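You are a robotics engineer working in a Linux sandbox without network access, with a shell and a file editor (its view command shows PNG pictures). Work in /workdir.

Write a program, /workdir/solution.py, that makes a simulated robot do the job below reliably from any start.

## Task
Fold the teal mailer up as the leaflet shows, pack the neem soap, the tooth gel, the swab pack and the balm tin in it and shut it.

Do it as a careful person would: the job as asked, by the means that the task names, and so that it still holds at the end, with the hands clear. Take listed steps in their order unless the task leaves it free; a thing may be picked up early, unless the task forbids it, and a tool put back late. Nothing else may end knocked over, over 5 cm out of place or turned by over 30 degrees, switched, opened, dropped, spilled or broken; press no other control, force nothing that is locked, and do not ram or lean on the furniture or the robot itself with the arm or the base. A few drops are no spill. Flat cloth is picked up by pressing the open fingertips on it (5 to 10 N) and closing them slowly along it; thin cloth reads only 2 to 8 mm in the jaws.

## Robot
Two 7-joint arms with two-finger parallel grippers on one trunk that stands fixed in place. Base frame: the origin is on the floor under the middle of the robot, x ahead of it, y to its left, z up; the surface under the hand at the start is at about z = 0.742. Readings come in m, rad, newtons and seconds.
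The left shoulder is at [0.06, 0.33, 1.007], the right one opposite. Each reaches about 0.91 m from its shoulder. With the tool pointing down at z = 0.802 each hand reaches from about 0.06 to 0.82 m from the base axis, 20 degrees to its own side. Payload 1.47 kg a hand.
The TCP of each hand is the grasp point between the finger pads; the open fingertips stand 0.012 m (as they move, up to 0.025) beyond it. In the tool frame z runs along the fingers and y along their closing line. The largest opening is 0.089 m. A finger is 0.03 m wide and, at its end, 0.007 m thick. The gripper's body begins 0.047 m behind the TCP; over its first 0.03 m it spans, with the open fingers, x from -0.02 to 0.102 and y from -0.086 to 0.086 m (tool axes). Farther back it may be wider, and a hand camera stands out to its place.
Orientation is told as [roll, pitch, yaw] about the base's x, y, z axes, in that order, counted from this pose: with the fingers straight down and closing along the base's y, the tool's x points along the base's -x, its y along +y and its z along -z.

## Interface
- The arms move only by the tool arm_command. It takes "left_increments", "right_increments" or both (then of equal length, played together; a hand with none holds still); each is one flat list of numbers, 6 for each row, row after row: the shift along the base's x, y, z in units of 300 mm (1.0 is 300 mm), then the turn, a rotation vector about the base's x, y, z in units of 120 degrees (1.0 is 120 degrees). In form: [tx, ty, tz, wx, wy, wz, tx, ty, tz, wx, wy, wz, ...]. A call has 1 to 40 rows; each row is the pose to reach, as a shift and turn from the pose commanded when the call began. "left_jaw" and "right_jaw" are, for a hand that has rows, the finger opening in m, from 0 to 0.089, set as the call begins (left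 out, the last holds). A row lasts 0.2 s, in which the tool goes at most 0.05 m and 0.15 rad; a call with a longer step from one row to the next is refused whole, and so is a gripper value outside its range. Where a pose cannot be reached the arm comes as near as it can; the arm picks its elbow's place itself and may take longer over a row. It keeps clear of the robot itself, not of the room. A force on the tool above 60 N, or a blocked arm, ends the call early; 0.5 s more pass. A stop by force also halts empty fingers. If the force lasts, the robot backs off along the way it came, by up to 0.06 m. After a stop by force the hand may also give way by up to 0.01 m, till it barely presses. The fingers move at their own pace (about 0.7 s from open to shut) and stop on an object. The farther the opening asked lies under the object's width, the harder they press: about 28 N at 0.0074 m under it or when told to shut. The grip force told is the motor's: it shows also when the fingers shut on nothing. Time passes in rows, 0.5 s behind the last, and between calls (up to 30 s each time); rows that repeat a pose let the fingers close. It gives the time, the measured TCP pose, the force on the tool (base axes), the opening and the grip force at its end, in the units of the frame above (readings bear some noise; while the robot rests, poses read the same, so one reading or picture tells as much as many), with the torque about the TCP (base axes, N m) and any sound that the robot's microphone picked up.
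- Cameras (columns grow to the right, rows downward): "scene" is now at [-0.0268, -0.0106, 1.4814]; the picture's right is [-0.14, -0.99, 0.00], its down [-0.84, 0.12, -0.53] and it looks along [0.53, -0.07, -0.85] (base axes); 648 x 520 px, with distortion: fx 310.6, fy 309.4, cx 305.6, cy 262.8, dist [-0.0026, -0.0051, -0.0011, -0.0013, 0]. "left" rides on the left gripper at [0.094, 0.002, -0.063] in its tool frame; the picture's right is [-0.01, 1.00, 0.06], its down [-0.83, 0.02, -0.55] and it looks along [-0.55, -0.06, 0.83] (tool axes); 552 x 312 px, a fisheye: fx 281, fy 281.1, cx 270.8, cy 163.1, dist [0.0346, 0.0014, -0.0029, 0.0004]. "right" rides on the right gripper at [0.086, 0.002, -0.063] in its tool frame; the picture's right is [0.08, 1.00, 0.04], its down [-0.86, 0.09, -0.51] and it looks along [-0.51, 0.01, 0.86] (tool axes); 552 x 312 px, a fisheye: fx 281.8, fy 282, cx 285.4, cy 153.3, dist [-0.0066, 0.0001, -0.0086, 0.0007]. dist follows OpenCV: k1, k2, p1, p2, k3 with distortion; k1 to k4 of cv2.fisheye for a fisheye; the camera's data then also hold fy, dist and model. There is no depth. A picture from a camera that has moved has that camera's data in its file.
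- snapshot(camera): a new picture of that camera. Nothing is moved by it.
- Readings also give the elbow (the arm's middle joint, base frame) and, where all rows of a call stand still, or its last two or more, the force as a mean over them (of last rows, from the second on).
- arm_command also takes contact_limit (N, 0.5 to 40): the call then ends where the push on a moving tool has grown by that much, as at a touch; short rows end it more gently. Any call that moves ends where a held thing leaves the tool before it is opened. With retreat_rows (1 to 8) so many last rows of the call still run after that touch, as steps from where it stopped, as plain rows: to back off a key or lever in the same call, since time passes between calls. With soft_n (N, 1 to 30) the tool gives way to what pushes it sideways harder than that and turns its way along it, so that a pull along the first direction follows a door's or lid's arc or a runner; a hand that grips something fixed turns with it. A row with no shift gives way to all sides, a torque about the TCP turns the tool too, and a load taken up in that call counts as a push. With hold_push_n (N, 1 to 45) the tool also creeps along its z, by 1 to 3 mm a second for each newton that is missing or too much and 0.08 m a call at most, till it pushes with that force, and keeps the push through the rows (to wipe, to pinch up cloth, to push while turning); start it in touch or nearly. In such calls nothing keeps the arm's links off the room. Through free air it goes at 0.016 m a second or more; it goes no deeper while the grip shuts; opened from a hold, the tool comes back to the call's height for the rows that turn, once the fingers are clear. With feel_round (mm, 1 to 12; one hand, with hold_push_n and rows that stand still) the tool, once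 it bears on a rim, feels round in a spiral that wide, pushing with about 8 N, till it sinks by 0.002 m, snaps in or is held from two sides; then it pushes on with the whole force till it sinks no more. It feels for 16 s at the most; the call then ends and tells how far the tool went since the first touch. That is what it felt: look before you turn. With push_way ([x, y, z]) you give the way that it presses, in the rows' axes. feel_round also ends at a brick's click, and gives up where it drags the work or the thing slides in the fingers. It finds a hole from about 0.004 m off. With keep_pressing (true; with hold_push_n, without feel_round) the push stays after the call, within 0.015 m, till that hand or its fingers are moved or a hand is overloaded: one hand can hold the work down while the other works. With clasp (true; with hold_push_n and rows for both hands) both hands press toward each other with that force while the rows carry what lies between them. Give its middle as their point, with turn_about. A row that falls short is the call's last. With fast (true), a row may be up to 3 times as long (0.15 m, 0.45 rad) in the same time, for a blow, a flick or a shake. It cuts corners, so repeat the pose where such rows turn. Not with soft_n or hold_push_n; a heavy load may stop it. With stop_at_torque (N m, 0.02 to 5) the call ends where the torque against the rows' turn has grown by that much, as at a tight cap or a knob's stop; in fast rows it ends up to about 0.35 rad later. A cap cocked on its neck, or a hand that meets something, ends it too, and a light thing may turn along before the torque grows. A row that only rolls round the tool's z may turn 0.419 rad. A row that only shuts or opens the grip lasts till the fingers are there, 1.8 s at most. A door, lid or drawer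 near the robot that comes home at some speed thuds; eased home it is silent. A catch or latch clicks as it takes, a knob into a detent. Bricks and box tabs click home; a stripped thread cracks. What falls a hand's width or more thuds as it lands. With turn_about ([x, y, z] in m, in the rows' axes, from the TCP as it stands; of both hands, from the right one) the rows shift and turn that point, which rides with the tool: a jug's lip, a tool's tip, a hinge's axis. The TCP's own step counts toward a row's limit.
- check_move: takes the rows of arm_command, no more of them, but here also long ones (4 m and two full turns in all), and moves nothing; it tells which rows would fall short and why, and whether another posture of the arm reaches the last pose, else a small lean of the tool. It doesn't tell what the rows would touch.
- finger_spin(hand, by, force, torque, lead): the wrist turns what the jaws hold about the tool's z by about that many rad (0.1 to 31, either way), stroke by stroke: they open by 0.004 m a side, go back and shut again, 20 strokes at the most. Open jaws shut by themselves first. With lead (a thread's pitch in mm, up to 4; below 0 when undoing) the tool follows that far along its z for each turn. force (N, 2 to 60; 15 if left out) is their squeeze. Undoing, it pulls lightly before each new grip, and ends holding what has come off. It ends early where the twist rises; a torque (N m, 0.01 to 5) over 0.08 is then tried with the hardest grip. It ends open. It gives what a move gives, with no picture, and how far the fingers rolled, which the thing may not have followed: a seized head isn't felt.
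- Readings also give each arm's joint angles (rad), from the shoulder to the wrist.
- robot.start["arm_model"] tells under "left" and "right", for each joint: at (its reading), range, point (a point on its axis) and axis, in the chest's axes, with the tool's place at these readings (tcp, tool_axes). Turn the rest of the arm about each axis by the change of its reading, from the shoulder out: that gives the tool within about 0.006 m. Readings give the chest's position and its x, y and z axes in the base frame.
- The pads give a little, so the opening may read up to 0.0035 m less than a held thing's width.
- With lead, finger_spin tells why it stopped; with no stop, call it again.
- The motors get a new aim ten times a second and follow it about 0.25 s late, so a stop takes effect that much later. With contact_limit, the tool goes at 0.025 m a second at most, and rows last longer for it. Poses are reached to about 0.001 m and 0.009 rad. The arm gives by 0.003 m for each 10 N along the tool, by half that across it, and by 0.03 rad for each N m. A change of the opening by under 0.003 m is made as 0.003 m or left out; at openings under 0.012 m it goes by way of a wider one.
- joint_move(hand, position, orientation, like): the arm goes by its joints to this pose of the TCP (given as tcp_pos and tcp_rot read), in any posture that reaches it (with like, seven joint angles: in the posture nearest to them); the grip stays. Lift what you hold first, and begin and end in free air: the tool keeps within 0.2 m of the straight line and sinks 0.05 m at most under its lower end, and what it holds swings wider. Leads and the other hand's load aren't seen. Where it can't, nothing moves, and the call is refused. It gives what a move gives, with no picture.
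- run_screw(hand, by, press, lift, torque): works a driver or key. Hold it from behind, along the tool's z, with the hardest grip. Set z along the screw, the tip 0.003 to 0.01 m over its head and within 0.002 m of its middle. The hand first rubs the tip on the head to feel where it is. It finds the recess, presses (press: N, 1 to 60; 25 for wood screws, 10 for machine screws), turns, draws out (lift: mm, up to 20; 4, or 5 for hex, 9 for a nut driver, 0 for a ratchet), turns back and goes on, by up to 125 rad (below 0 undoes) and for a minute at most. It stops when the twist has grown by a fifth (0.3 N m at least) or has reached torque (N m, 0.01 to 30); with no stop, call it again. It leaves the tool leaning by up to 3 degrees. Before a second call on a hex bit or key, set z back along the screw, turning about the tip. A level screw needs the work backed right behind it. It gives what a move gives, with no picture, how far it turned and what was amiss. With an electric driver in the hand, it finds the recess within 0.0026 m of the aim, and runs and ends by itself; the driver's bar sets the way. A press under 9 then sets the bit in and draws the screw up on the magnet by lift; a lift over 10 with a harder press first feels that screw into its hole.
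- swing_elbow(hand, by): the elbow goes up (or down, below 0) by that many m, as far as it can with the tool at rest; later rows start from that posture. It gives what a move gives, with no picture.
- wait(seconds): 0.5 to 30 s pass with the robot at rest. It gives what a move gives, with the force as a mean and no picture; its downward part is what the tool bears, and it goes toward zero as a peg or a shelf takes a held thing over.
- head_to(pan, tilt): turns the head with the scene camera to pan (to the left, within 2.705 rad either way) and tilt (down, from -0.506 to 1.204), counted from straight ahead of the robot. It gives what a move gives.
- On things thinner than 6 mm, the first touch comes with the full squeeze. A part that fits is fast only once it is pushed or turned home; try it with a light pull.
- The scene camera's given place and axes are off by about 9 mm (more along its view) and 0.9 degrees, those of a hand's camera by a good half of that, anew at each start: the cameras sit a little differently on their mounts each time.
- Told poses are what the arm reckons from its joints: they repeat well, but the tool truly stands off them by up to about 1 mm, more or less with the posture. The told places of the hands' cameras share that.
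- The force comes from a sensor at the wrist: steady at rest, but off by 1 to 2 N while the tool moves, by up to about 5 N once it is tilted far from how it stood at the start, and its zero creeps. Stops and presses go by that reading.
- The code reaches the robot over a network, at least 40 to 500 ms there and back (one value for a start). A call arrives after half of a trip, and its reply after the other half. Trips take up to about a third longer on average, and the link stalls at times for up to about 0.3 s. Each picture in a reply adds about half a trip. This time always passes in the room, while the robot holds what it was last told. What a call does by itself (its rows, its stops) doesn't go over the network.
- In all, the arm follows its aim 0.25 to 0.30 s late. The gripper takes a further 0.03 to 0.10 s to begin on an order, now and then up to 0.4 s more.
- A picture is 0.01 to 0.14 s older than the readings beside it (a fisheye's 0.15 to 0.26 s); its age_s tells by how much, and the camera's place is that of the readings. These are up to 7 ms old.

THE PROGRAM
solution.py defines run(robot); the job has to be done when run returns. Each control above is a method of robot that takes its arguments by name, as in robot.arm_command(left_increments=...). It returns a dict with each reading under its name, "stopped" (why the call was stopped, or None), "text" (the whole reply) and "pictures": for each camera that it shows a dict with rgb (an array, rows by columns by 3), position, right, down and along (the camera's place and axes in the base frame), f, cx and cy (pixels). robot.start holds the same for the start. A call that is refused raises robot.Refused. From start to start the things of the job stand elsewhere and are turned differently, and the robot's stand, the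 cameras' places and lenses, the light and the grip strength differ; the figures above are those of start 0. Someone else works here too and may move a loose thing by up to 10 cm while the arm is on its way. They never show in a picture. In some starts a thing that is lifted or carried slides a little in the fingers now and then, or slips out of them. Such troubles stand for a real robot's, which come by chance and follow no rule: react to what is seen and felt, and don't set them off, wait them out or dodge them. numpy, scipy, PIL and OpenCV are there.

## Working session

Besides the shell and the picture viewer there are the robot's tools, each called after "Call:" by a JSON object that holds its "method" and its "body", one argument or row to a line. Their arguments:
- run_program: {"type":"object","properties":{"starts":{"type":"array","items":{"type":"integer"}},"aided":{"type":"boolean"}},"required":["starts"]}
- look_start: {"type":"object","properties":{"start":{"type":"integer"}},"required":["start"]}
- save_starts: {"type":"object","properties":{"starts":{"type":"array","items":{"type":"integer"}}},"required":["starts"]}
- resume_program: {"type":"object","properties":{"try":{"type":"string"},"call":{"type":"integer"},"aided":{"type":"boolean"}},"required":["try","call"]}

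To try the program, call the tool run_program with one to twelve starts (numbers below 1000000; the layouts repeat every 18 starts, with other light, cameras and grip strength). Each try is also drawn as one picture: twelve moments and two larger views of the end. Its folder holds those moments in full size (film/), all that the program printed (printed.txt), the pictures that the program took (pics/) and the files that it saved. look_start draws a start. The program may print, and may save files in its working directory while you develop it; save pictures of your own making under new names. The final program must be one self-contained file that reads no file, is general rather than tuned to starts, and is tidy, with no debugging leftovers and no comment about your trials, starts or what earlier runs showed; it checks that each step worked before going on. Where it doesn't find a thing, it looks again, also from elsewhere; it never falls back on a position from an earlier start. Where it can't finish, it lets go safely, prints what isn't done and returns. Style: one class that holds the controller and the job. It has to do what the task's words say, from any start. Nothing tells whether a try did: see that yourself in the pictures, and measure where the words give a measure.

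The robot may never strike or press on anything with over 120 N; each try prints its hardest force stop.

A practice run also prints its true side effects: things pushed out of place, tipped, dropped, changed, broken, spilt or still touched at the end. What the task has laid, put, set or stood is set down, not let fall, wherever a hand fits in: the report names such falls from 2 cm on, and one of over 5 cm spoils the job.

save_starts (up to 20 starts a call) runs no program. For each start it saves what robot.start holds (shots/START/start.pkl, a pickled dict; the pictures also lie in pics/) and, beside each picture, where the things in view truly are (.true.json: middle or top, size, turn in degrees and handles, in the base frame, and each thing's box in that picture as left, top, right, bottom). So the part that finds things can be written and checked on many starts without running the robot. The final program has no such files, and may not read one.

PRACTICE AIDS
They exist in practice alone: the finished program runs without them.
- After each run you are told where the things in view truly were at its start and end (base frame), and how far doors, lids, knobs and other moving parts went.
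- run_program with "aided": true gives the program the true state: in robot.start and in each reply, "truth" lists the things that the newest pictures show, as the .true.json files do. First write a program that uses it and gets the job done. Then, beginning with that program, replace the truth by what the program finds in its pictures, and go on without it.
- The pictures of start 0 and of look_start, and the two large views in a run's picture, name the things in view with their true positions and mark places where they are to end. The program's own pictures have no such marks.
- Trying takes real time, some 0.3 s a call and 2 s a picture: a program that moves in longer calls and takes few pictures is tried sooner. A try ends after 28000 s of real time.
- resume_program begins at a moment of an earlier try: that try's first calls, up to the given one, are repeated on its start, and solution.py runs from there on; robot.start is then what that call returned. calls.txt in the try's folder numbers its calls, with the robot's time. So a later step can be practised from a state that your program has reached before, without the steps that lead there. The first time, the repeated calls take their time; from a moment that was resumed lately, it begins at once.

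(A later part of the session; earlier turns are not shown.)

```bash
cd /workdir && cat src/f_slide.py src/g_fold.py
```

```text
    # ------------------------------------------------------------------ sliding the flat blank

    def upright_frame(self, x, y):
        return pose((x, y, self.table), -90 * Z)

    def brink(self):
        """Where the blank's front wall overhangs the table, so that a finger gets under it."""
        x = self.edge(15) + 64
        return self.upright_frame(x, np.interp(x, (320, 400), (70, 30)))

    def bench(self):
        """Where the mailer stands for the rest of the job: farther out once its lid is off the table."""
        roomy = min(self.edge(0) + 190, 470) if self.angles["back"] > 60 else 405
        return self.upright_frame(max(roomy, *(self.edge([-150, 150]) + 75)), 0)

    def route(self):
        """Poses by which the flat blank gets to the brink: to the middle, round, then forward; none once it is there."""
        goal, yaw = self.brink(), heading(self.box)
        if self.angles["front"] > 40 or abs(yaw) < 5 and np.all(abs(goal - self.box)[:2, 3] < (11, 20)):
            return []
        stops = [(apply(self.box, HUB), yaw)]
        if abs(yaw) > 6:
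            ahead = (max(goal[0, 3], 405) + HUB[1], np.clip(self.edge(0) + 180, 460, 520))
            stops += [((np.interp(abs(turned), (5, 50), ahead), 0, self.table), turned) for turned in (yaw, np.clip(yaw, -50, 50), 0)]
        stops = [np.array([*place, turned]) for place, turned in stops + [(apply(goal, HUB), 0)]]
        steps = [step for a, b in zip(stops, stops[1:])
                 for step in np.linspace(a, b, 1 + int(np.ceil(np.linalg.norm((b - a) * (1, 1, 1, 3.6)) / 8)))[1:]]
        return [pose(step[:3], (step[3] - 90) * Z) @ pose(-HUB) for step in stops[:1] + steps]

    def stroke_length(self, route, corners):
        """How many poses of the route the hands can follow with their fingers in these corners."""
        only_pushes = min(corners[LEFT][1], corners[RIGHT][1]) > 0
        for count, box in enumerate(route):
            tips = {s: apply(box, (*corners[s], 0)) for s in HANDS}
            for s, tip in tips.items():
                before = apply(route[max(count - 1, 0)], (*corners[s], 0))
                inward, inward_before = tip[0] - self.edge(tip[1]), before[0] - self.edge(before[1])
                if (tips[LEFT][1] - tips[RIGHT][1] < 130 or not 320 < np.linalg.norm((tip - SHOULDERS[s])[:2]) < 690
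                        or -25 < inward_before < min(inward - 0.5, -5) or only_pushes and (tip - before) @ box[:3, 1] > 0.5):
                    return count
        return len(route)

    def slide_to_brink(self):
        """Slide and turn the blank with a finger of each hand in an inner corner of its outline."""
        pairs = [{s: (s * 153, 71) for s in HANDS}]
        pairs += [{s: (side * u, v), -s: (-side * 153, -71)} for u, v in ((153, 71), (92, 221)) for side in (1, -1) for s in HANDS]
        for _ in range(10):
            self.stand_back()
            self.locate()
            self.make_room(list(SIZES))
            route = self.route()
            if not route:
                return
            corners = max(pairs, key=lambda pair: self.stroke_length(route, pair))
            route = route[:self.stroke_length(route, corners)]
            if len(route) < 2:
                break
            midway = heading(route[0] + route[-1])
            yaws = {s: 180 * round((-135 * s - midway) / 180) for s in HANDS}

            def finger(s, box, z, gap=0):
                return box @ tool(*(corners[s] + gap * np.sign(corners[s])), z, yaw=yaws[s])

            for s in HANDS:
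                self.swing(s, finger(s, self.box, 90, 4))
            self.move({s: [finger(s, self.box, 15, 4)] for s in HANDS}, dict.fromkeys(HANDS, 0), step=20)
            self.move({s: [finger(s, self.box, -1, 4)] for s in HANDS}, step=4)
            if max(self.fingertips(s)[2] for s in HANDS) < self.table + 1.8:
                self.move({s: [finger(s, box, -1) for box in route] for s in HANDS}, step=8.5, hold=1)
                self.box = route[-1]
            self.move({s: [finger(s, self.box, 15, 3), finger(s, self.box, 90, 4)] for s in HANDS})
        raise RuntimeError("the blank could not be brought to the table's edge")


    # ------------------------------------------------------------------ folding the tray

    def is_tray(self):
        """Whether a side wall is locked, and with it the front and back walls."""
        return self.angles["front"] == 90

    def pressing(self, u, v, z, **how):
        """at() for a hand that holds the card down: it draws back as it presses, so as not to shove."""
        return self.at(u, v + 0.4 * min(z - BOARD, 0), z, **how)

    @staticmethod
    def wall_states(wall):
        """What a wall may look like; bending it far over also bends its ears back."""
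        upright, ears = (85, -10) if wall == "front" else (92, -28)
        return [{wall: angle, **{(wall + " ear", s): ears * (angle == upright) for s in HANDS}}
                for angle in (0, 15, 32, 50, 70, upright)]

    def fold_front(self):
        """The left hand holds the floor down; a right finger lifts the overhanging wall and bends it over."""
        def hold(z):
            return self.pressing(0, 25, z, yaw=180, lean=(-30, 12), spot=(FINGER_HALF, -FINGER_TIP, 0))

        def under(angle):
            c, n = cos_sin(angle)
            if angle > 80:
                return self.at(25, -END - 40 * c - 1.5 * n, 1.5 + 40 * n - 1.5 * c, yaw=180, lean=(8, 0),
                               spot=(FINGER_HALF, FINGER_TIP, 0))
            return self.at(25, -END - 48.5 * c, 1.5 + 48.5 * n, yaw=180, lean=(8, -np.interp(angle, (20, 60), (20, 0))),
                           spot=(FINGER_HALF, 0, -np.interp(angle, (0, 50), (28, 10))))

        self.slide_to_brink()
        self.swing(LEFT, hold(100))
        self.go(LEFT, hold(20), jaw=0, step=25)
        self.go(LEFT, hold(-14), step=5, hold=2)
        self.confirm_place()
        self.swing(RIGHT, self.at(50, -125, 90, yaw=180, lean=(8, 0)))
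        self.go(RIGHT, self.shifted(under(0), v=-17, z=40), jaw=0, step=25)
        self.reach(RIGHT, self.shifted(under(0), v=-15))
        self.go(RIGHT, *map(under, range(0, 156, 5)), step=10, hold=DWELL)
        self.go(RIGHT, *map(under, range(135, 64, -10)))
        self.move({LEFT: [hold(100)], RIGHT: [self.shifted(self.aim[RIGHT], u=20, v=-10, z=80)]})
        self.stand_back()
        self.locate(*self.wall_states("front"))
        if self.angles["front"] < 72:
            raise RuntimeError("the front wall does not stand")

    def take_front(self, s, lean=35):
        """Grip the front wall, leaning out of the other hand's way, and set the mailer on the bench."""
        def grip(z, out=0):
            return self.box @ about((0, -END, BOARD / 2), tilt * U) @ tool(30 * s, -END - out, z, yaw=-90 * s, lean=(lean * s, 0))

        # A loose wall is held just short of upright; a locked one high and narrowly, clear of the goods and wings.
        tilt, height, jaw, detour = (0, 36, 22, 100) if self.is_tray() else (2, 26, 40, 0)
        self.swing(s, self.beside(s, grip(70)))
        self.go(s, jaw=jaw)
        self.locate()
        slant = WALL * cos_sin(self.angles["front"] + 8)[0] * (self.angles["front"] < 82)
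        self.go(s, self.shifted(grip(70, slant + detour / 10), u=detour * s), grip(70, slant))
        self.reach(s, grip(44, slant), grip(height))
        self.go(s, jaw=0, hold=3)
        if not 1 < self.opening(s) < 2 * BOARD:
            raise RuntimeError("the front wall is not in the jaws")
        self.confirm_place()
        goal, self.box = self.bench() @ np.linalg.inv(self.box) @ self.aim[s], self.bench()
        self.go(s, pose(4 * Z) @ self.aim[s], pose(4 * Z) @ goal, pose(-2 * Z) @ goal, step=20)

    def leave_front(self, s):
        jaw, detour = (22, 100) if self.is_tray() else (30, 0)
        self.go(s, pose(2 * Z) @ self.aim[s], jaw=jaw, hold=3)
        self.withdraw(s, pose(55 * Z) @ self.aim[s], self.shifted(self.aim[s], detour * s, -detour / 10, 55))

    def lever(self, angle):
        """The right fingers, nearly level, behind the lid when the back wall is at this angle."""
        c, n = cos_sin(angle + min(0.8 * angle, 10))
        clear = 1.5 + max(7 * n + 15 * abs(c), 13 * n + 8 * abs(c)) + 8 * max(c, 0)
        v, z = (END, 1.5) + WALL * cos_sin(angle) + (122 * c + clear * n, 122 * n - clear * c)
        return self.at(62, v, z, yaw=-90, lean=(70, 0))

    def lift_lid(self):
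        """Tip the blank by its front wall to get the right fingers under the lid, and break the back crease."""
        def hold(z):
            return self.pressing(0, 2, z, yaw=90, lean=(-15, 0), spot=-FINGER_HALF * U)

        self.take_front(LEFT, lean=5)
        held = np.linalg.inv(self.box) @ pose(2 * Z) @ self.aim[LEFT]
        self.go(LEFT, self.box @ about(-150 * U, -20 * V) @ held, step=20)
        self.swing(RIGHT, self.at(200, 200, 130, yaw=-90, lean=(55, 0)))
        self.go(RIGHT, *(self.at(u, 227, 32, yaw=-90, lean=(70, 0)) for u in (150, 62)), jaw=0, step=25, hold=1)
        self.go(LEFT, self.box @ about(-END * V, 11 * U) @ held, step=20, hold=1)
        self.go(LEFT, jaw=40, hold=3)
        self.go(LEFT, pose(55 * Z) @ self.aim[LEFT])
        self.go(LEFT, hold(75), hold(25), jaw=0)
        self.go(LEFT, hold(-8), step=4, hold=2)
        self.go(RIGHT, *map(self.lever, range(20, 76, 5)), hold=2)
        self.go(RIGHT, *map(self.lever, range(65, 20, -10)), self.shifted(self.lever(25), u=120))
        self.withdraw(LEFT, hold(80))
        self.inspect(*self.wall_states("back"))
        if self.angles["back"] < 24:
            raise RuntimeError("the lid was not lifted")

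    def fold_back(self):
        """Lever the back wall over by the lid, then press it down near its crease until it stays upright."""
        def hold(z):
            return self.pressing(-186, 0, z, yaw=90, lean=(-35, 0), opening=70, spot=-FINGER_HALF * U)

        def press(angle, along):
            c, n = cos_sin(angle)
            return self.at(0, END + along * c + 1.5 * n, 1.5 + along * n - 1.5 * c, yaw=-90,
                           lean=(np.interp(along, (70, 110, 140), (10, 30, 60)), 0), spot=(-FINGER_HALF, -FINGER_TIP, 0))

        if np.linalg.norm(between(self.box, self.bench())[0]) > 20:
            self.take_front(LEFT)
            self.leave_front(LEFT)
        self.come_in(LEFT, hold(20), jaw=70)
        self.go(LEFT, hold(-7), step=4, hold=2)
        self.confirm_place()
        start = int(self.angles["back"]) - 10
        inward = [press(134, along) for along in (140, 110, 70, 40)]
        self.swing(RIGHT, self.shifted(self.lever(start), u=120, z=30))
        self.go(RIGHT, self.shifted(self.lever(start), u=100), jaw=0)
        self.go(RIGHT, *map(self.lever, range(start, 131, 4)), *inward, step=20)
        for angle in range(160, 190, 2):
            self.go(RIGHT, press(angle, 40), step=5, hold=1)
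            if self.measured(RIGHT)[2, 3] - self.sag[RIGHT] < press(self.overbend, 40)[2, 3]:
                break
        self.go(RIGHT, hold=DWELL)
        self.go(RIGHT, *inward[::-1], *map(self.lever, range(120, 60, -10)))
        self.withdraw(RIGHT, self.shifted(self.lever(60), u=130))
        self.withdraw(LEFT, hold(40))
        self.inspect(*self.wall_states("back"))
        if self.angles["back"] < 86:
            self.overbend += 3 * (self.angles["back"] > 78)
            raise RuntimeError("the back wall does not stand")

    def fold_ears(self, s):
        """One hand holds the front wall; the other pushes the two ears on its side round."""
        def push(end, angle, gap=0):
            c, n = cos_sin(angle)
            along, clear = np.interp(angle, (90, 135), (32, 40)), 5.4 * abs(n) + 15 * abs(c) + 1.5 + gap
            return self.at(s * (SIDE_MIDDLE + along * c + clear * n), end * (54 - along * n + clear * c), 13,
                           yaw=-12 * s, lean=(48 * s, 0))

        self.take_front(-s)
        self.swing(s, self.beside(s, push(1, 0)))
        for end in (-1, 1):
            behind = self.shifted(push(end, -35, 18), v=25 * (end > 0))  # a back ear starts bent far back
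            self.go(s, self.shifted(behind, u=70 * s), behind, jaw=0)
            self.go(s, *(push(end, angle) for angle in range(-30, 151, 15)), push(end, 157 + 2 * end), hold=DWELL)
            self.go(s, *(push(end, angle) for angle in range(120, 59, -20)), self.shifted(push(end, 60), u=50 * s))
        self.withdraw(s)
        self.leave_front(-s)
        ears = ("front ear", s), ("back ear", s)
        self.inspect(*({ears[0]: front, ears[1]: back} for front in (89, -15) for back in (89, -15, -38)))
        if min(self.angles[ear] for ear in ears) < 65:
            raise RuntimeError(f"the {HANDS[s]} ears do not stand in")

    def right_back(self, s):
        """Nudge the back wall, which the ears' folding has pushed out, to just short of upright."""
        def behind_wing(u, gap):
            return self.at(u * s, END + 17 + gap, 105, yaw=-12 * s, lean=(48 * s, 0))

        self.come_in(s, behind_wing(190, 25), behind_wing(100, 25), jaw=0)
        self.go(s, behind_wing(100, 0), step=6, hold=3)
        self.withdraw(s, behind_wing(100, 25), behind_wing(190, 25))

    def raise_side(self, s):
        """The other hand, which holds the mailer, tips it so that a finger gets under this side and lifts it."""
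        def under(angle, gap=0):
            c, n = cos_sin(angle)
            return self.at(s * (SIDE + gap + 103.5 * c), -3, 1.5 + 103.5 * n, yaw=-90 * s,
                           lean=(s * np.interp(angle, (30, 80), (35, 5)), 0),
                           spot=(FINGER_HALF, 0, -np.interp(angle, (15, 40), (8, 15))))

        held = self.aim[-s]
        self.swing(s, self.beside(s, under(20)))
        self.go(-s, self.box @ about(-100 * s * U, -9 * s * V) @ np.linalg.inv(self.box) @ pose(2 * Z) @ held)
        self.go(s, under(16, 20), under(16, -3), jaw=0, step=20, hold=2)
        self.go(-s, pose(-2 * Z) @ held, step=4, hold=2)
        self.go(s, *map(under, range(20, 106, 5)), hold=2)
        self.go(s, *map(under, range(90, 39, -10)), under(40, 30))

    def astride(self, s, u, z, opening=36):
        """Jaws across a side wall, with the inner finger's pad at u."""
        return self.at(s * (u + opening / 2), -8, z, lean=(0, -6), opening=opening)

    def roll_side(self, s):
        """Roll the inner wall over the ears with one finger, then pinch it against the outer wall."""
        def arc(bend, outer=90):
            along = np.interp(bend, (0, 90), (42, 31.5))
            u, z = (SIDE, 1.5) + WALL * cos_sin(outer + 2) + along * cos_sin(outer + bend) + 1.5 * cos_sin(outer + bend - 90)
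            return self.astride(s, u + FINGER_TIP, z)

        bent = int(np.clip(self.angles["top", s] + self.angles["inner", s] - 20, 0, 80))
        self.come_in(s, self.astride(s, 205, 62), jaw=36)
        self.go(s, *(arc(bent, outer) for outer in (42, 66, 90)), step=15, hold=2)
        self.go(s, *map(arc, [*range(bent + 10, 90, 10), 90]), hold=2)
        self.go(s, self.astride(s, 72, 46), self.astride(s, 73, 20), step=5, hold=2)
        # Backing off straightens a finger that friction has curled; the pinch needs it at the wall's foot.
        self.go(s, self.astride(s, 68, 24), step=5, hold=1)
        self.go(s, self.astride(s, 64, 10, 44), jaw=44, step=5, hold=1)
        for width in (34, 26, 18):
            self.go(s, self.astride(s, 101 - width, 9, width), jaw=width, hold=2)
        self.go(s, self.astride(s, INSIDE_U + 1, 10, 10), jaw=0, hold=4)
        self.go(s, self.astride(s, INSIDE_U, 4, 10), hold=8)
        if self.opening(s) > 13:
            raise RuntimeError(f"the {HANDS[s]} wall did not roll over")

    def fold_side(self, s):
        """Raise and roll a side wall, and press it down until its tabs click into the floor."""
        creases = [(name, s) for name in ("outer", "top", "inner")]
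        states = [dict(zip(creases, state)) for state in ((90, 90, 90), (50, 58, 45), (46, 10, 0), (0, 0, 0))]
        if self.angles["outer", s]:
            self.inspect(*states)
        was_up, clicks = self.angles["outer", s] == 90, self.clicks
        self.take_front(-s)
        if self.angles["outer", s] < 35:
            self.raise_side(s)
            self.angles.update(states[2])
        if self.angles["outer", s] < 90:
            if self.angles["outer", -s] < 90:
                self.right_back(s)
            self.roll_side(s)
            self.go(s, self.astride(s, INSIDE_U, 12, 10), jaw=24, hold=3)
            self.go(s, self.astride(s, INSIDE_U, 64, 10))
        else:
            self.come_in(s, self.astride(s, INSIDE_U, 80, 10))
        self.go(s, self.astride(s, INSIDE_U, 60, 10), jaw=0, hold=2)
        self.go(s, self.astride(s, INSIDE_U, 39, 10), step=3, hold=4)
        self.withdraw(s, self.astride(s, INSIDE_U, 80, 10))
        self.leave_front(-s)
        self.inspect(*states)
        if self.angles["outer", s] < 90 or not (self.clicks > clicks or was_up):
            raise RuntimeError(f"the {HANDS[s]} wall did not lock")
        self.angles.update(dict.fromkeys(["front", "back", ("front ear", s), ("back ear", s)], 90))
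```

```bash
cd /workdir && cat src/c_vision.py src/d_survey.py
```

```text
    # ------------------------------------------------------------------ vision

    def snap(self, name):
        shot = dict(self.robot.snapshot(camera=name)["pictures"][name], name=name)
        shot["rgb"] = cv2.GaussianBlur(shot["rgb"].astype(np.float32) / 255, (0, 0), 0.7)
        shot["pose"] = pose(1000 * np.array(shot["position"]))
        shot["pose"][:3, :3] = np.transpose([shot["right"], shot["down"], shot["along"]])
        return shot

    def camera(self, shot, mounts=None):
        error = (mounts or self.mounts)[shot["name"]]
        return shot["pose"] @ pose(error[:3], error[3:])

    @staticmethod
    def project(shot, camera, points):
        x, y, z = np.moveaxis(apply(np.linalg.inv(camera), points), -1, 0)
        k = shot["dist"]
        if shot["model"] == "fisheye":
            radius = np.hypot(x, y) + 1e-9
            angle = np.minimum(np.arctan2(radius, z), 1.4)
            scale = angle * np.polyval([*k[::-1], 1], angle ** 2) / radius
            a, b = x * scale, y * scale
        else:
            x, y = np.clip([x, y] / np.maximum(z, 1), -1.5, 1.5)
            square = x * x + y * y
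            scale = np.polyval([k[4], k[1], k[0], 1], square)
            a = x * scale + 2 * k[2] * x * y + k[3] * (square + 2 * x * x)
            b = y * scale + 2 * k[3] * x * y + k[2] * (square + 2 * y * y)
        return np.stack([shot["cx"] + shot["f"] * a, shot["cy"] + shot["fy"] * b], -1)

    @staticmethod
    def sample(image, pixels):
        pixels = pixels.astype(np.float32)
        return cv2.remap(image, pixels[..., 0], pixels[..., 1], cv2.INTER_LINEAR)

    @staticmethod
    def coloured(image, colour):
        low, high, least = colour
        hue, saturation, value = np.moveaxis(cv2.cvtColor(image, cv2.COLOR_RGB2HSV), -1, 0)
        return (((hue - low) % 360 < high - low) & (saturation > least) & (value > 0.06)).astype(np.uint8)

    def from_above(self, shot, height):
        """The picture as a map of the plane at a height over the table, on GRID."""
        return self.sample(shot["rgb"], self.project(shot, self.camera(shot), GRID + (self.table + height) * Z))

    def fit(self, trace, start, spread, reaches=(8, 5, 3, 2, 2)):
        """Adjust parameters until a model's outline lies on the edges in the pictures.

        trace(x) yields, for each picture, an image that is about 1 on the thing and 0 beside it,
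        a function from parameters to the pixels of the outline, and the outward normals there.
        Returns the parameters and the share of the outline that was found.
        """
        start, spread = np.array(start, float), np.array(spread, float)
        x, share = start.copy(), 0.0
        for reach in reaches:
            slopes, gaps, count = [np.zeros((0, len(x)))], [[]], 0
            offsets = np.arange(-reach - 1.5, reach + 1.6, 0.5)
            for image, outline, normals in trace(x):
                pixels = outline(x)
                in_view = np.all((pixels > reach + 2) & (pixels < np.array(image.shape[::-1]) - reach - 3), axis=1)
                if not in_view.any():
                    continue
                profile = self.sample(image, pixels[:, None] + offsets[:, None] * normals[:, None])
                fall = profile[:, :-4] - profile[:, 4:]
                peaks = fall[:, 1:-1] * (fall[:, 1:-1] >= np.maximum(np.maximum(fall[:, :-2], fall[:, 2:]), 0.12))
                best = np.argmax(peaks * (1 - 0.4 * abs(offsets[3:-3]) / reach), axis=1)
                before, peak, after = (fall[np.arange(len(best)), best + k] for k in range(3))
                found = in_view & peaks.any(axis=1)
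                gaps.append((offsets[best + 3] + 0.25 * (after - before) / (2 * peak - before - after + 1e-9))[found])
                slopes.append(np.transpose([100 * np.sum((outline(x + nudge / 100) - pixels) * normals, axis=1)
                                            for nudge in np.diag(spread)])[found])
                count += in_view.sum()
            slopes, gaps = np.concatenate(slopes), np.concatenate(gaps)
            change = np.zeros(len(x))
            for _ in range(6):
                weighted = slopes.T / (1 + ((gaps - slopes @ change) * 4 / reach) ** 2) * (2 / reach) ** 2
                change = np.linalg.solve(weighted @ slopes + np.eye(len(x)), weighted @ gaps - (x - start) / spread)
            x += change * spread
            share = np.sum(abs(gaps - slopes @ change) < 1.5) / max(count, 1)
        return x, share

    @staticmethod
    def panel_poses(box, angles):
        """For each panel, the motion from its outline when flat to its middle plane now."""
        poses = {None: box @ pose(BOARD / 2 * Z)}
        for name, (parent, outward, outline) in PANELS.items():
            axis = np.array([outward[1], -outward[0], 0])
            poses[name] = poses[parent] @ about((*outline[0], 0), angles[name] * axis)
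        return poses

    @staticmethod
    def depth(poses, eye, rays):
        """How far each ray from the eye goes until it meets a panel."""
        nearest = np.full(len(rays), np.inf)
        for name, (_, _, outline) in PANELS.items():
            origin, local = apply(np.linalg.inv(poses[name]), eye), rays @ poses[name][:3, :3]
            way = (np.sign(origin[2]) * BOARD / 2 - origin[2]) / (local[:, 2] + 1e-12)
            corners = np.array(outline, float)
            to_hit = (origin + way[:, None] * local)[:, None, :2] - corners
            edges = np.roll(corners, -1, axis=0) - corners
            sides = edges[:, 0] * to_hit[..., 1] - edges[:, 1] * to_hit[..., 0]
            hit = (way > 0) & (np.all(sides > 0, axis=1) | np.all(sides < 0, axis=1))
            nearest[hit] = np.minimum(nearest, way)[hit]
        return nearest

    def trace_mailer(self, shot, model, x):
        """The visible outline of the mailer, for fit(); model(x) gives its panels and the camera errors."""
        poses, mounts = model(x)
        camera = self.camera(shot, mounts)
        eye, index, marks, along, outward = camera[:3, 3], [], [], [], []
        for number, (name, (_, _, outline)) in enumerate(PANELS.items()):
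            face = np.sign(apply(np.linalg.inv(poses[name]), eye)[2]) * BOARD / 2
            corners = np.array([(u, v, face) for u, v in outline])
            for a, b in zip(corners, np.roll(corners, -1, axis=0)):
                count = round(np.linalg.norm(b - a) / 6)
                index += [number] * count
                marks += [(*(a + (b - a) * (k + 0.5) / count), 1) for k in range(count)]
                along += [poses[name][:3, :3] @ unit(b - a)] * count
                outward += [poses[name][:3, :3] @ (a - corners.mean(axis=0))] * count
        index, marks, along = np.array(index), np.array(marks), np.array(along)

        def placed(panels):
            return np.einsum("nij,nj->ni", np.array([panels[name][:3] for name in PANELS])[index], marks)

        points = placed(poses)
        far = np.linalg.norm(points - eye, axis=1)
        beside = unit(np.cross(points - eye, along))
        beside *= np.sign(np.sum(beside * outward, axis=1, keepdims=True))
        shown = ((self.depth(poses, eye, unit(points - eye)) > far - 2)
                 & (self.depth(poses, eye, unit(points + 6 * beside - eye)) > far + 15))
        pixels = self.project(shot, camera, points)
        normals = unit(self.project(shot, camera, points + along) - pixels)[:, ::-1] * (1, -1)
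        normals *= np.sign(np.sum(normals * (self.project(shot, camera, points + beside) - pixels), axis=1, keepdims=True))

        def outline_at(values):
            panels, errors = model(values)
            return self.project(shot, self.camera(shot, errors), placed(panels)[shown])

        teal = shot["rgb"] @ np.float32([-1, 0.5, 0.5]) / (cv2.blur(shot["rgb"].sum(axis=2), (61, 61)) + 0.1)
        return teal / 0.2, outline_at, normals[shown]

    def footprint(self, box, eye=None):
        """The mailer as a mask on GRID, seen from straight above or cast on the table from an eye."""
        mask, poses = np.zeros(GRID.shape[:2], np.uint8), self.panel_poses(box, self.angles)
        for name, (_, _, outline) in PANELS.items():
            points = apply(poses[name], [(u, v, 0) for u, v in outline])
            if eye is not None:
                points = eye + (points - eye) * (eye[2] - self.table) / (eye[2] - points[:, 2:])
            cv2.fillConvexPoly(mask, np.round((points - GRID[0, 0])[:, 1::-1] / CELL).astype(np.int32), 1)
        return mask

    def search_mailer(self, shot):
        """The mailer's rough pose, from its teal shape anywhere on the table."""
        teal = self.coloured(self.from_above(shot, 0), TEAL).astype(np.float32)
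        matches = []
        for yaw in range(0, 360, 4) if self.angles["front"] < 40 else range(-150, -29, 4):
            box = pose((500, 0, self.table), yaw * Z)
            mask = self.footprint(box, self.camera(shot)[:3, 3])
            halo = cv2.dilate(mask, np.ones((9, 9)))
            column, row, width, height = cv2.boundingRect(halo)
            template = (2.0 * mask - halo)[row:row + height, column:column + width].astype(np.float32)
            _, score, _, place = cv2.minMaxLoc(cv2.matchTemplate(teal, template, cv2.TM_CCORR))
            shift = CELL * np.array([place[1] - row, place[0] - column, 0])
            matches.append((score - 0.4 * mask.sum(), pose(shift) @ box))
        return max(matches, key=lambda match: match[0])[1]

    def fit_mailer(self, shots, box, angles):
        """Refine the mailer's pose and the angles of its half-folded creases; also returns the share found."""
        creases = [name for name, angle in angles.items() if angle % 90]

        def unpack(x):
            return box @ pose((x[0], x[1], 0), x[2] * Z), {**angles, **dict(zip(creases, x[3:]))}

        def model(x):
            return self.panel_poses(*unpack(x)), self.mounts

        best, share = self.fit(lambda x: [self.trace_mailer(shot, model, x) for shot in shots],
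                               [0, 0, 0, *(angles[name] for name in creases)],
                               [8, 8, 4] + [6] * len(creases), (10, 6, 4, 3, 2))
        return (*unpack(best), share)

    def misfit(self, shots, box, angles, share):
        """How badly a fit explains the pictures, by its outline and by the area where its silhouette and the teal differ."""
        poses, area = self.panel_poses(box, angles), 0
        for shot in shots:
            silhouette = np.zeros(shot["rgb"].shape[:2], np.uint8)
            for name, (_, _, outline) in PANELS.items():
                corners = np.array([(u, v, 0) for u, v in outline])
                border = np.linspace(corners, np.roll(corners, -1, axis=0), 6, axis=1).reshape(-1, 3)
                pixels = self.project(shot, self.camera(shot), apply(poses[name], border))
                cv2.fillPoly(silhouette, [np.round(pixels).astype(np.int32)], 1)
            pixel = np.linalg.norm((shot["pose"] - self.box)[:3, 3]) / shot["f"]
            area += np.sum(silhouette != self.coloured(shot["rgb"], TEAL)) * pixel ** 2
        return area / len(shots) / 20000 - share

    def calibrate(self, shots):
        """Find how the cameras sit on their mounts, with the flat blank as the target."""
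        def unpack(x):
            return self.box @ pose((x[0], x[1], 0), x[2] * Z), dict(zip(self.mounts, x[3:].reshape(3, 6)))

        def model(x):
            box, mounts = unpack(x)
            return self.panel_poses(box, self.angles), mounts

        best, share = self.fit(lambda x: [self.trace_mailer(shot, model, x) for shot in shots], np.zeros(21),
                               [20, 20, 5] + [8, 8, 8, 1, 1, 1] * 3, (24, 18, 12, 8, 5, 3, 2, 2))
        if share < 0.6:
            raise RuntimeError("the cameras do not agree on the blank")
        self.box, self.mounts = unpack(best)
        return share

    def find_edge(self, shot):
        """The table's near edge: the straight line along which the picture turns from dark to bright."""
        bright = self.from_above(shot, 0).sum(axis=2)
        x, y = np.meshgrid(np.arange(190.0, 600.0), np.arange(-400.0, 400.0, 8), indexing="ij")
        lines = []
        for slope in np.arange(-0.45, 0.45, 0.01):
            cells = (np.stack([y, x + slope * y], -1) - GRID[0, 0, 1::-1]) / CELL
            strips = self.sample(bright, cells)
            rise = np.median(strips[6:] - strips[:-6], axis=1)
            lines.append((rise.max(), slope, rise))
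        strongest, slope, rise = max(lines, key=lambda line: line[0])
        if strongest < 0.03:
            raise RuntimeError("the table's edge was not found")
        # The table's side shows as a second step just short of the top's own edge.
        steps = [k for k in range(rise.argmax(), min(rise.argmax() + 22, len(rise) - 1))
                 if rise[k] >= max(rise[k - 1], rise[k + 1], 0.25 * strongest)]
        return np.poly1d([slope, x[steps[-1] + 3, 0]])

    def masks(self, image, name):
        """Two guesses at a good's pixels: its colour, and all that joins this and is not table, such as glare."""
        own = cv2.medianBlur(self.coloured(image, COLOURS[name]), 3)
        tint = image / (image.sum(axis=2, keepdims=True) + 0.001)
        table = np.median([*tint[self.coloured(image, BEIGE) > 0][::50], tint[0, 0]], axis=0)
        labels = cv2.connectedComponents(own | (np.linalg.norm(tint - table, axis=2) > 0.06))[1]
        return own, own | cv2.erode(np.isin(labels, labels[own > 0]).astype(np.uint8), None)

    def spot_goods(self, shot, names, floor=0.0):
        """Rough poses (u along the length, origin under the middle) of the named goods that a picture shows."""
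        view, inward = self.from_above(shot, floor + 13), GRID[..., 0] - self.edge(GRID[..., 1])
        goods = {}
        for name in names:
            length, width, _ = self.sizes[name]
            matches = []
            for mask in self.masks(view, name) * ((inward > -30) & (inward < 560)):
                for operation, size in ((cv2.MORPH_CLOSE, 5), (cv2.MORPH_OPEN, 3), (cv2.MORPH_CLOSE, 15)):
                    mask = cv2.morphologyEx(mask, operation, cv2.getStructuringElement(cv2.MORPH_ELLIPSE, (size, size)))
                for contour in cv2.findContours(mask, cv2.RETR_EXTERNAL, cv2.CHAIN_APPROX_SIMPLE)[0]:
                    middle, sides, turn = cv2.minAreaRect((contour[:, 0, ::-1] * CELL + GRID[0, 0, :2]).astype(np.float32))
                    misfit = abs(max(sides) - length) + abs(min(sides) - width)
                    if misfit < 0.5 * (length + width):
                        matches.append((misfit, pose((*middle, self.table + floor), (turn + 90 * (sides[1] > sides[0])) * Z)))
            if matches:
                goods[name] = min(matches, key=lambda match: match[0])[1]
        return goods

    def fit_good(self, shot, name, good, spread):
        """Refine a good's pose and size; spread gives the freedom of shift, turn and scale (percent).

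        An eighth parameter takes up how far blur widens the good in the picture.
        """
        if name == TIN:
            rim = cos_sin(np.arange(0, 360, 15)).T / 2
        else:
            rim = np.array([(1, 1), (-1, 1), (-1, -1), (1, -1)]) / 2
        corners = np.array([(*corner, z) for corner in rim for z in (0, 1)])

        def unpack(x):
            return good @ pose(x[:3], x[3:6]), self.sizes[name] * (1 + x[6] / 100 * (U + V))

        def pixels(x):
            placed, size = unpack(x)
            return self.project(shot, self.camera(shot), apply(placed, corners * size))

        def silhouette(mask):
            near, image = np.zeros((2, *mask.shape), np.uint8)
            cv2.fillConvexPoly(near, cv2.convexHull(pixels(np.zeros(7)).astype(np.int32)), 1)
            blob = cv2.findNonZero(cv2.morphologyEx(cv2.dilate(near, np.ones((41, 41))) * mask, cv2.MORPH_OPEN, None))
            if blob is not None:
                cv2.fillConvexPoly(image, cv2.convexHull(blob), 1)
            return cv2.GaussianBlur(image.astype(np.float32), (0, 0), 1)

        def trace(image, x):
            points = pixels(x)
            hull = cv2.convexHull(points.astype(np.float32), returnPoints=False)[:, 0]
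            marks, normals = [], []
            for a, b in zip(hull, np.roll(hull, -1)):
                count = 1 + int(np.linalg.norm(points[b] - points[a]) / 4)
                marks += [corners[a] + (corners[b] - corners[a]) * (k + 0.5) / count for k in range(count)]
                normals += [unit(points[b] - points[a])[::-1] * (1, -1)] * count

            def outline_at(values):
                placed, size = unpack(values)
                return self.project(shot, self.camera(shot), apply(placed, marks * size)) + values[7] * np.array(normals)

            yield image, outline_at, np.array(normals)

        best, share = max((self.fit(partial(trace, silhouette(mask)), np.zeros(8), np.add((*spread, 1), 0.01), (16, 12, 8, 5, 3, 3))
                           for mask in self.masks(shot["rgb"], name)), key=lambda fit: fit[1])
        return (*unpack(best), share)

    # ------------------------------------------------------------------ survey

    def look_for_blank(self):
        """Turn the head until it sees the flat blank, and return its rough pose."""
        for pan in (0, 0.3, -0.3):
            self.call("head_to", pan=pan, tilt=1.0)
            shot = self.snap("scene")
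            box = self.search_mailer(shot)
            if self.coloured(self.from_above(shot, 0), TEAL)[self.footprint(box) > 0].mean() > 0.7:
                return box
        raise RuntimeError("the flat mailer was not found")

    def survey(self):
        """Find the table's height by touch, then the errors of the cameras and the table's edge."""
        self.stand_back()
        self.box = self.look_for_blank()
        middle, heights, shots = apply(self.box, HUB), {}, []
        for s in HANDS:
            way = (SHOULDERS[s] - middle) * (1, 1, 0)

            def over(toward, height, yaw):
                return pose(middle + toward * unit(way) + height * Z, -s * yaw * Z) @ DOWN

            self.swing(s, over(60, 100, 40))
            self.go(s, over(60, 50, 40), jaw=0, step=15, hold=1)
            if not self.go(s, over(60, 0, 40), step=2.5, touch=4):
                raise RuntimeError("the table was not felt")
            heights[s] = self.fingertips(s)[2] + self.sag[s] - BOARD
            self.go(s, over(60, 120, 40), jaw=OPEN)
            nearer = max(40, np.linalg.norm(way) - 520)
            for view in (over(nearer, 210, 10), over(nearer + 60, 130, 90), over(nearer, 210, 175)):
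                self.swing(s, view)
                self.go(s, hold=1)
                shots.append(self.snap(HANDS[s]))
            self.stand_back(s)
        shots.append(self.snap("scene"))
        if np.linalg.norm(between(self.search_mailer(shots[-1]), self.box)[0]) > 8 or np.ptp([*heights.values()]) > 2.5:
            raise RuntimeError("the blank moved while it was measured")
        self.table = np.mean([*heights.values()])
        self.sag = {s: heights[s] - self.table for s in HANDS}
        self.aim = {s: pose(-self.sag[s] * Z) @ self.measured(s) for s in HANDS}
        self.box = self.search_mailer(shots[0])
        self.calibrate(shots)
        self.edge = self.find_edge(shots[-1])

    def locate(self, *states, hands=()):
        """Measure where the mailer is and which of some states (crease angles) it is in."""
        loose = [wall for wall in ("front", "back") if self.angles[wall] % 90]
        for _ in range(2):
            shots = [self.snap(name) for name in ("scene", *(HANDS[s] for s in hands))]

            def best(start, guesses, *others):
                fits = [self.fit_mailer(shots, start, guess) for guess in guesses]
                return min([*fits, *others], key=lambda fit: self.misfit(shots, *fit))

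            expected = [{**self.angles, **state} for state in states or [{}]]
            found, anywhere = best(self.box, expected), self.search_mailer(shots[0])
            if max(map(np.linalg.norm, between(found[0], anywhere))) > 5:
                found = best(anywhere, expected, found)
            for wall in loose:
                if found[2] < 0.6:  # this wall may have been knocked
                    found = best(anywhere, [{**found[1], wall: angle} for angle in (55, 70, 85, 95)], found)
            box, angles, share = found
            if share > 0.45:
                if hands:  # their cameras are nearer, so the head camera learns from them
                    alone = self.fit_mailer(shots[:1], box, angles)[0]
                    self.mounts["scene"][:3] += np.clip((box - alone)[:3, 3], -1, 1) @ shots[0]["pose"][:3, :3]
                self.box = box
                measured = "back", *(loose if hands else ()), *(states[0] if states else ())
                self.angles.update({name: angles[name] for name in measured})
                return
        raise RuntimeError("the mailer does not look as it should")

    def confirm_place(self):
        """Once a hand is on the mailer, make sure that nobody moved it meanwhile."""
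        expected = self.box
        self.locate()
        shift, turn = between(expected, self.box)
        if np.linalg.norm(shift) > 8 or np.linalg.norm(turn) > 4:
            raise RuntimeError("the mailer has moved")

    def inspect(self, *states, view=None):
        """locate() with all three cameras."""
        for s in HANDS:
            self.swing(s, (view or self.lookout)(s))
        self.move({s: [self.aim[s]] for s in HANDS}, dict.fromkeys(HANDS, OPEN), hold=2)
        self.locate(*states, hands=HANDS)
```

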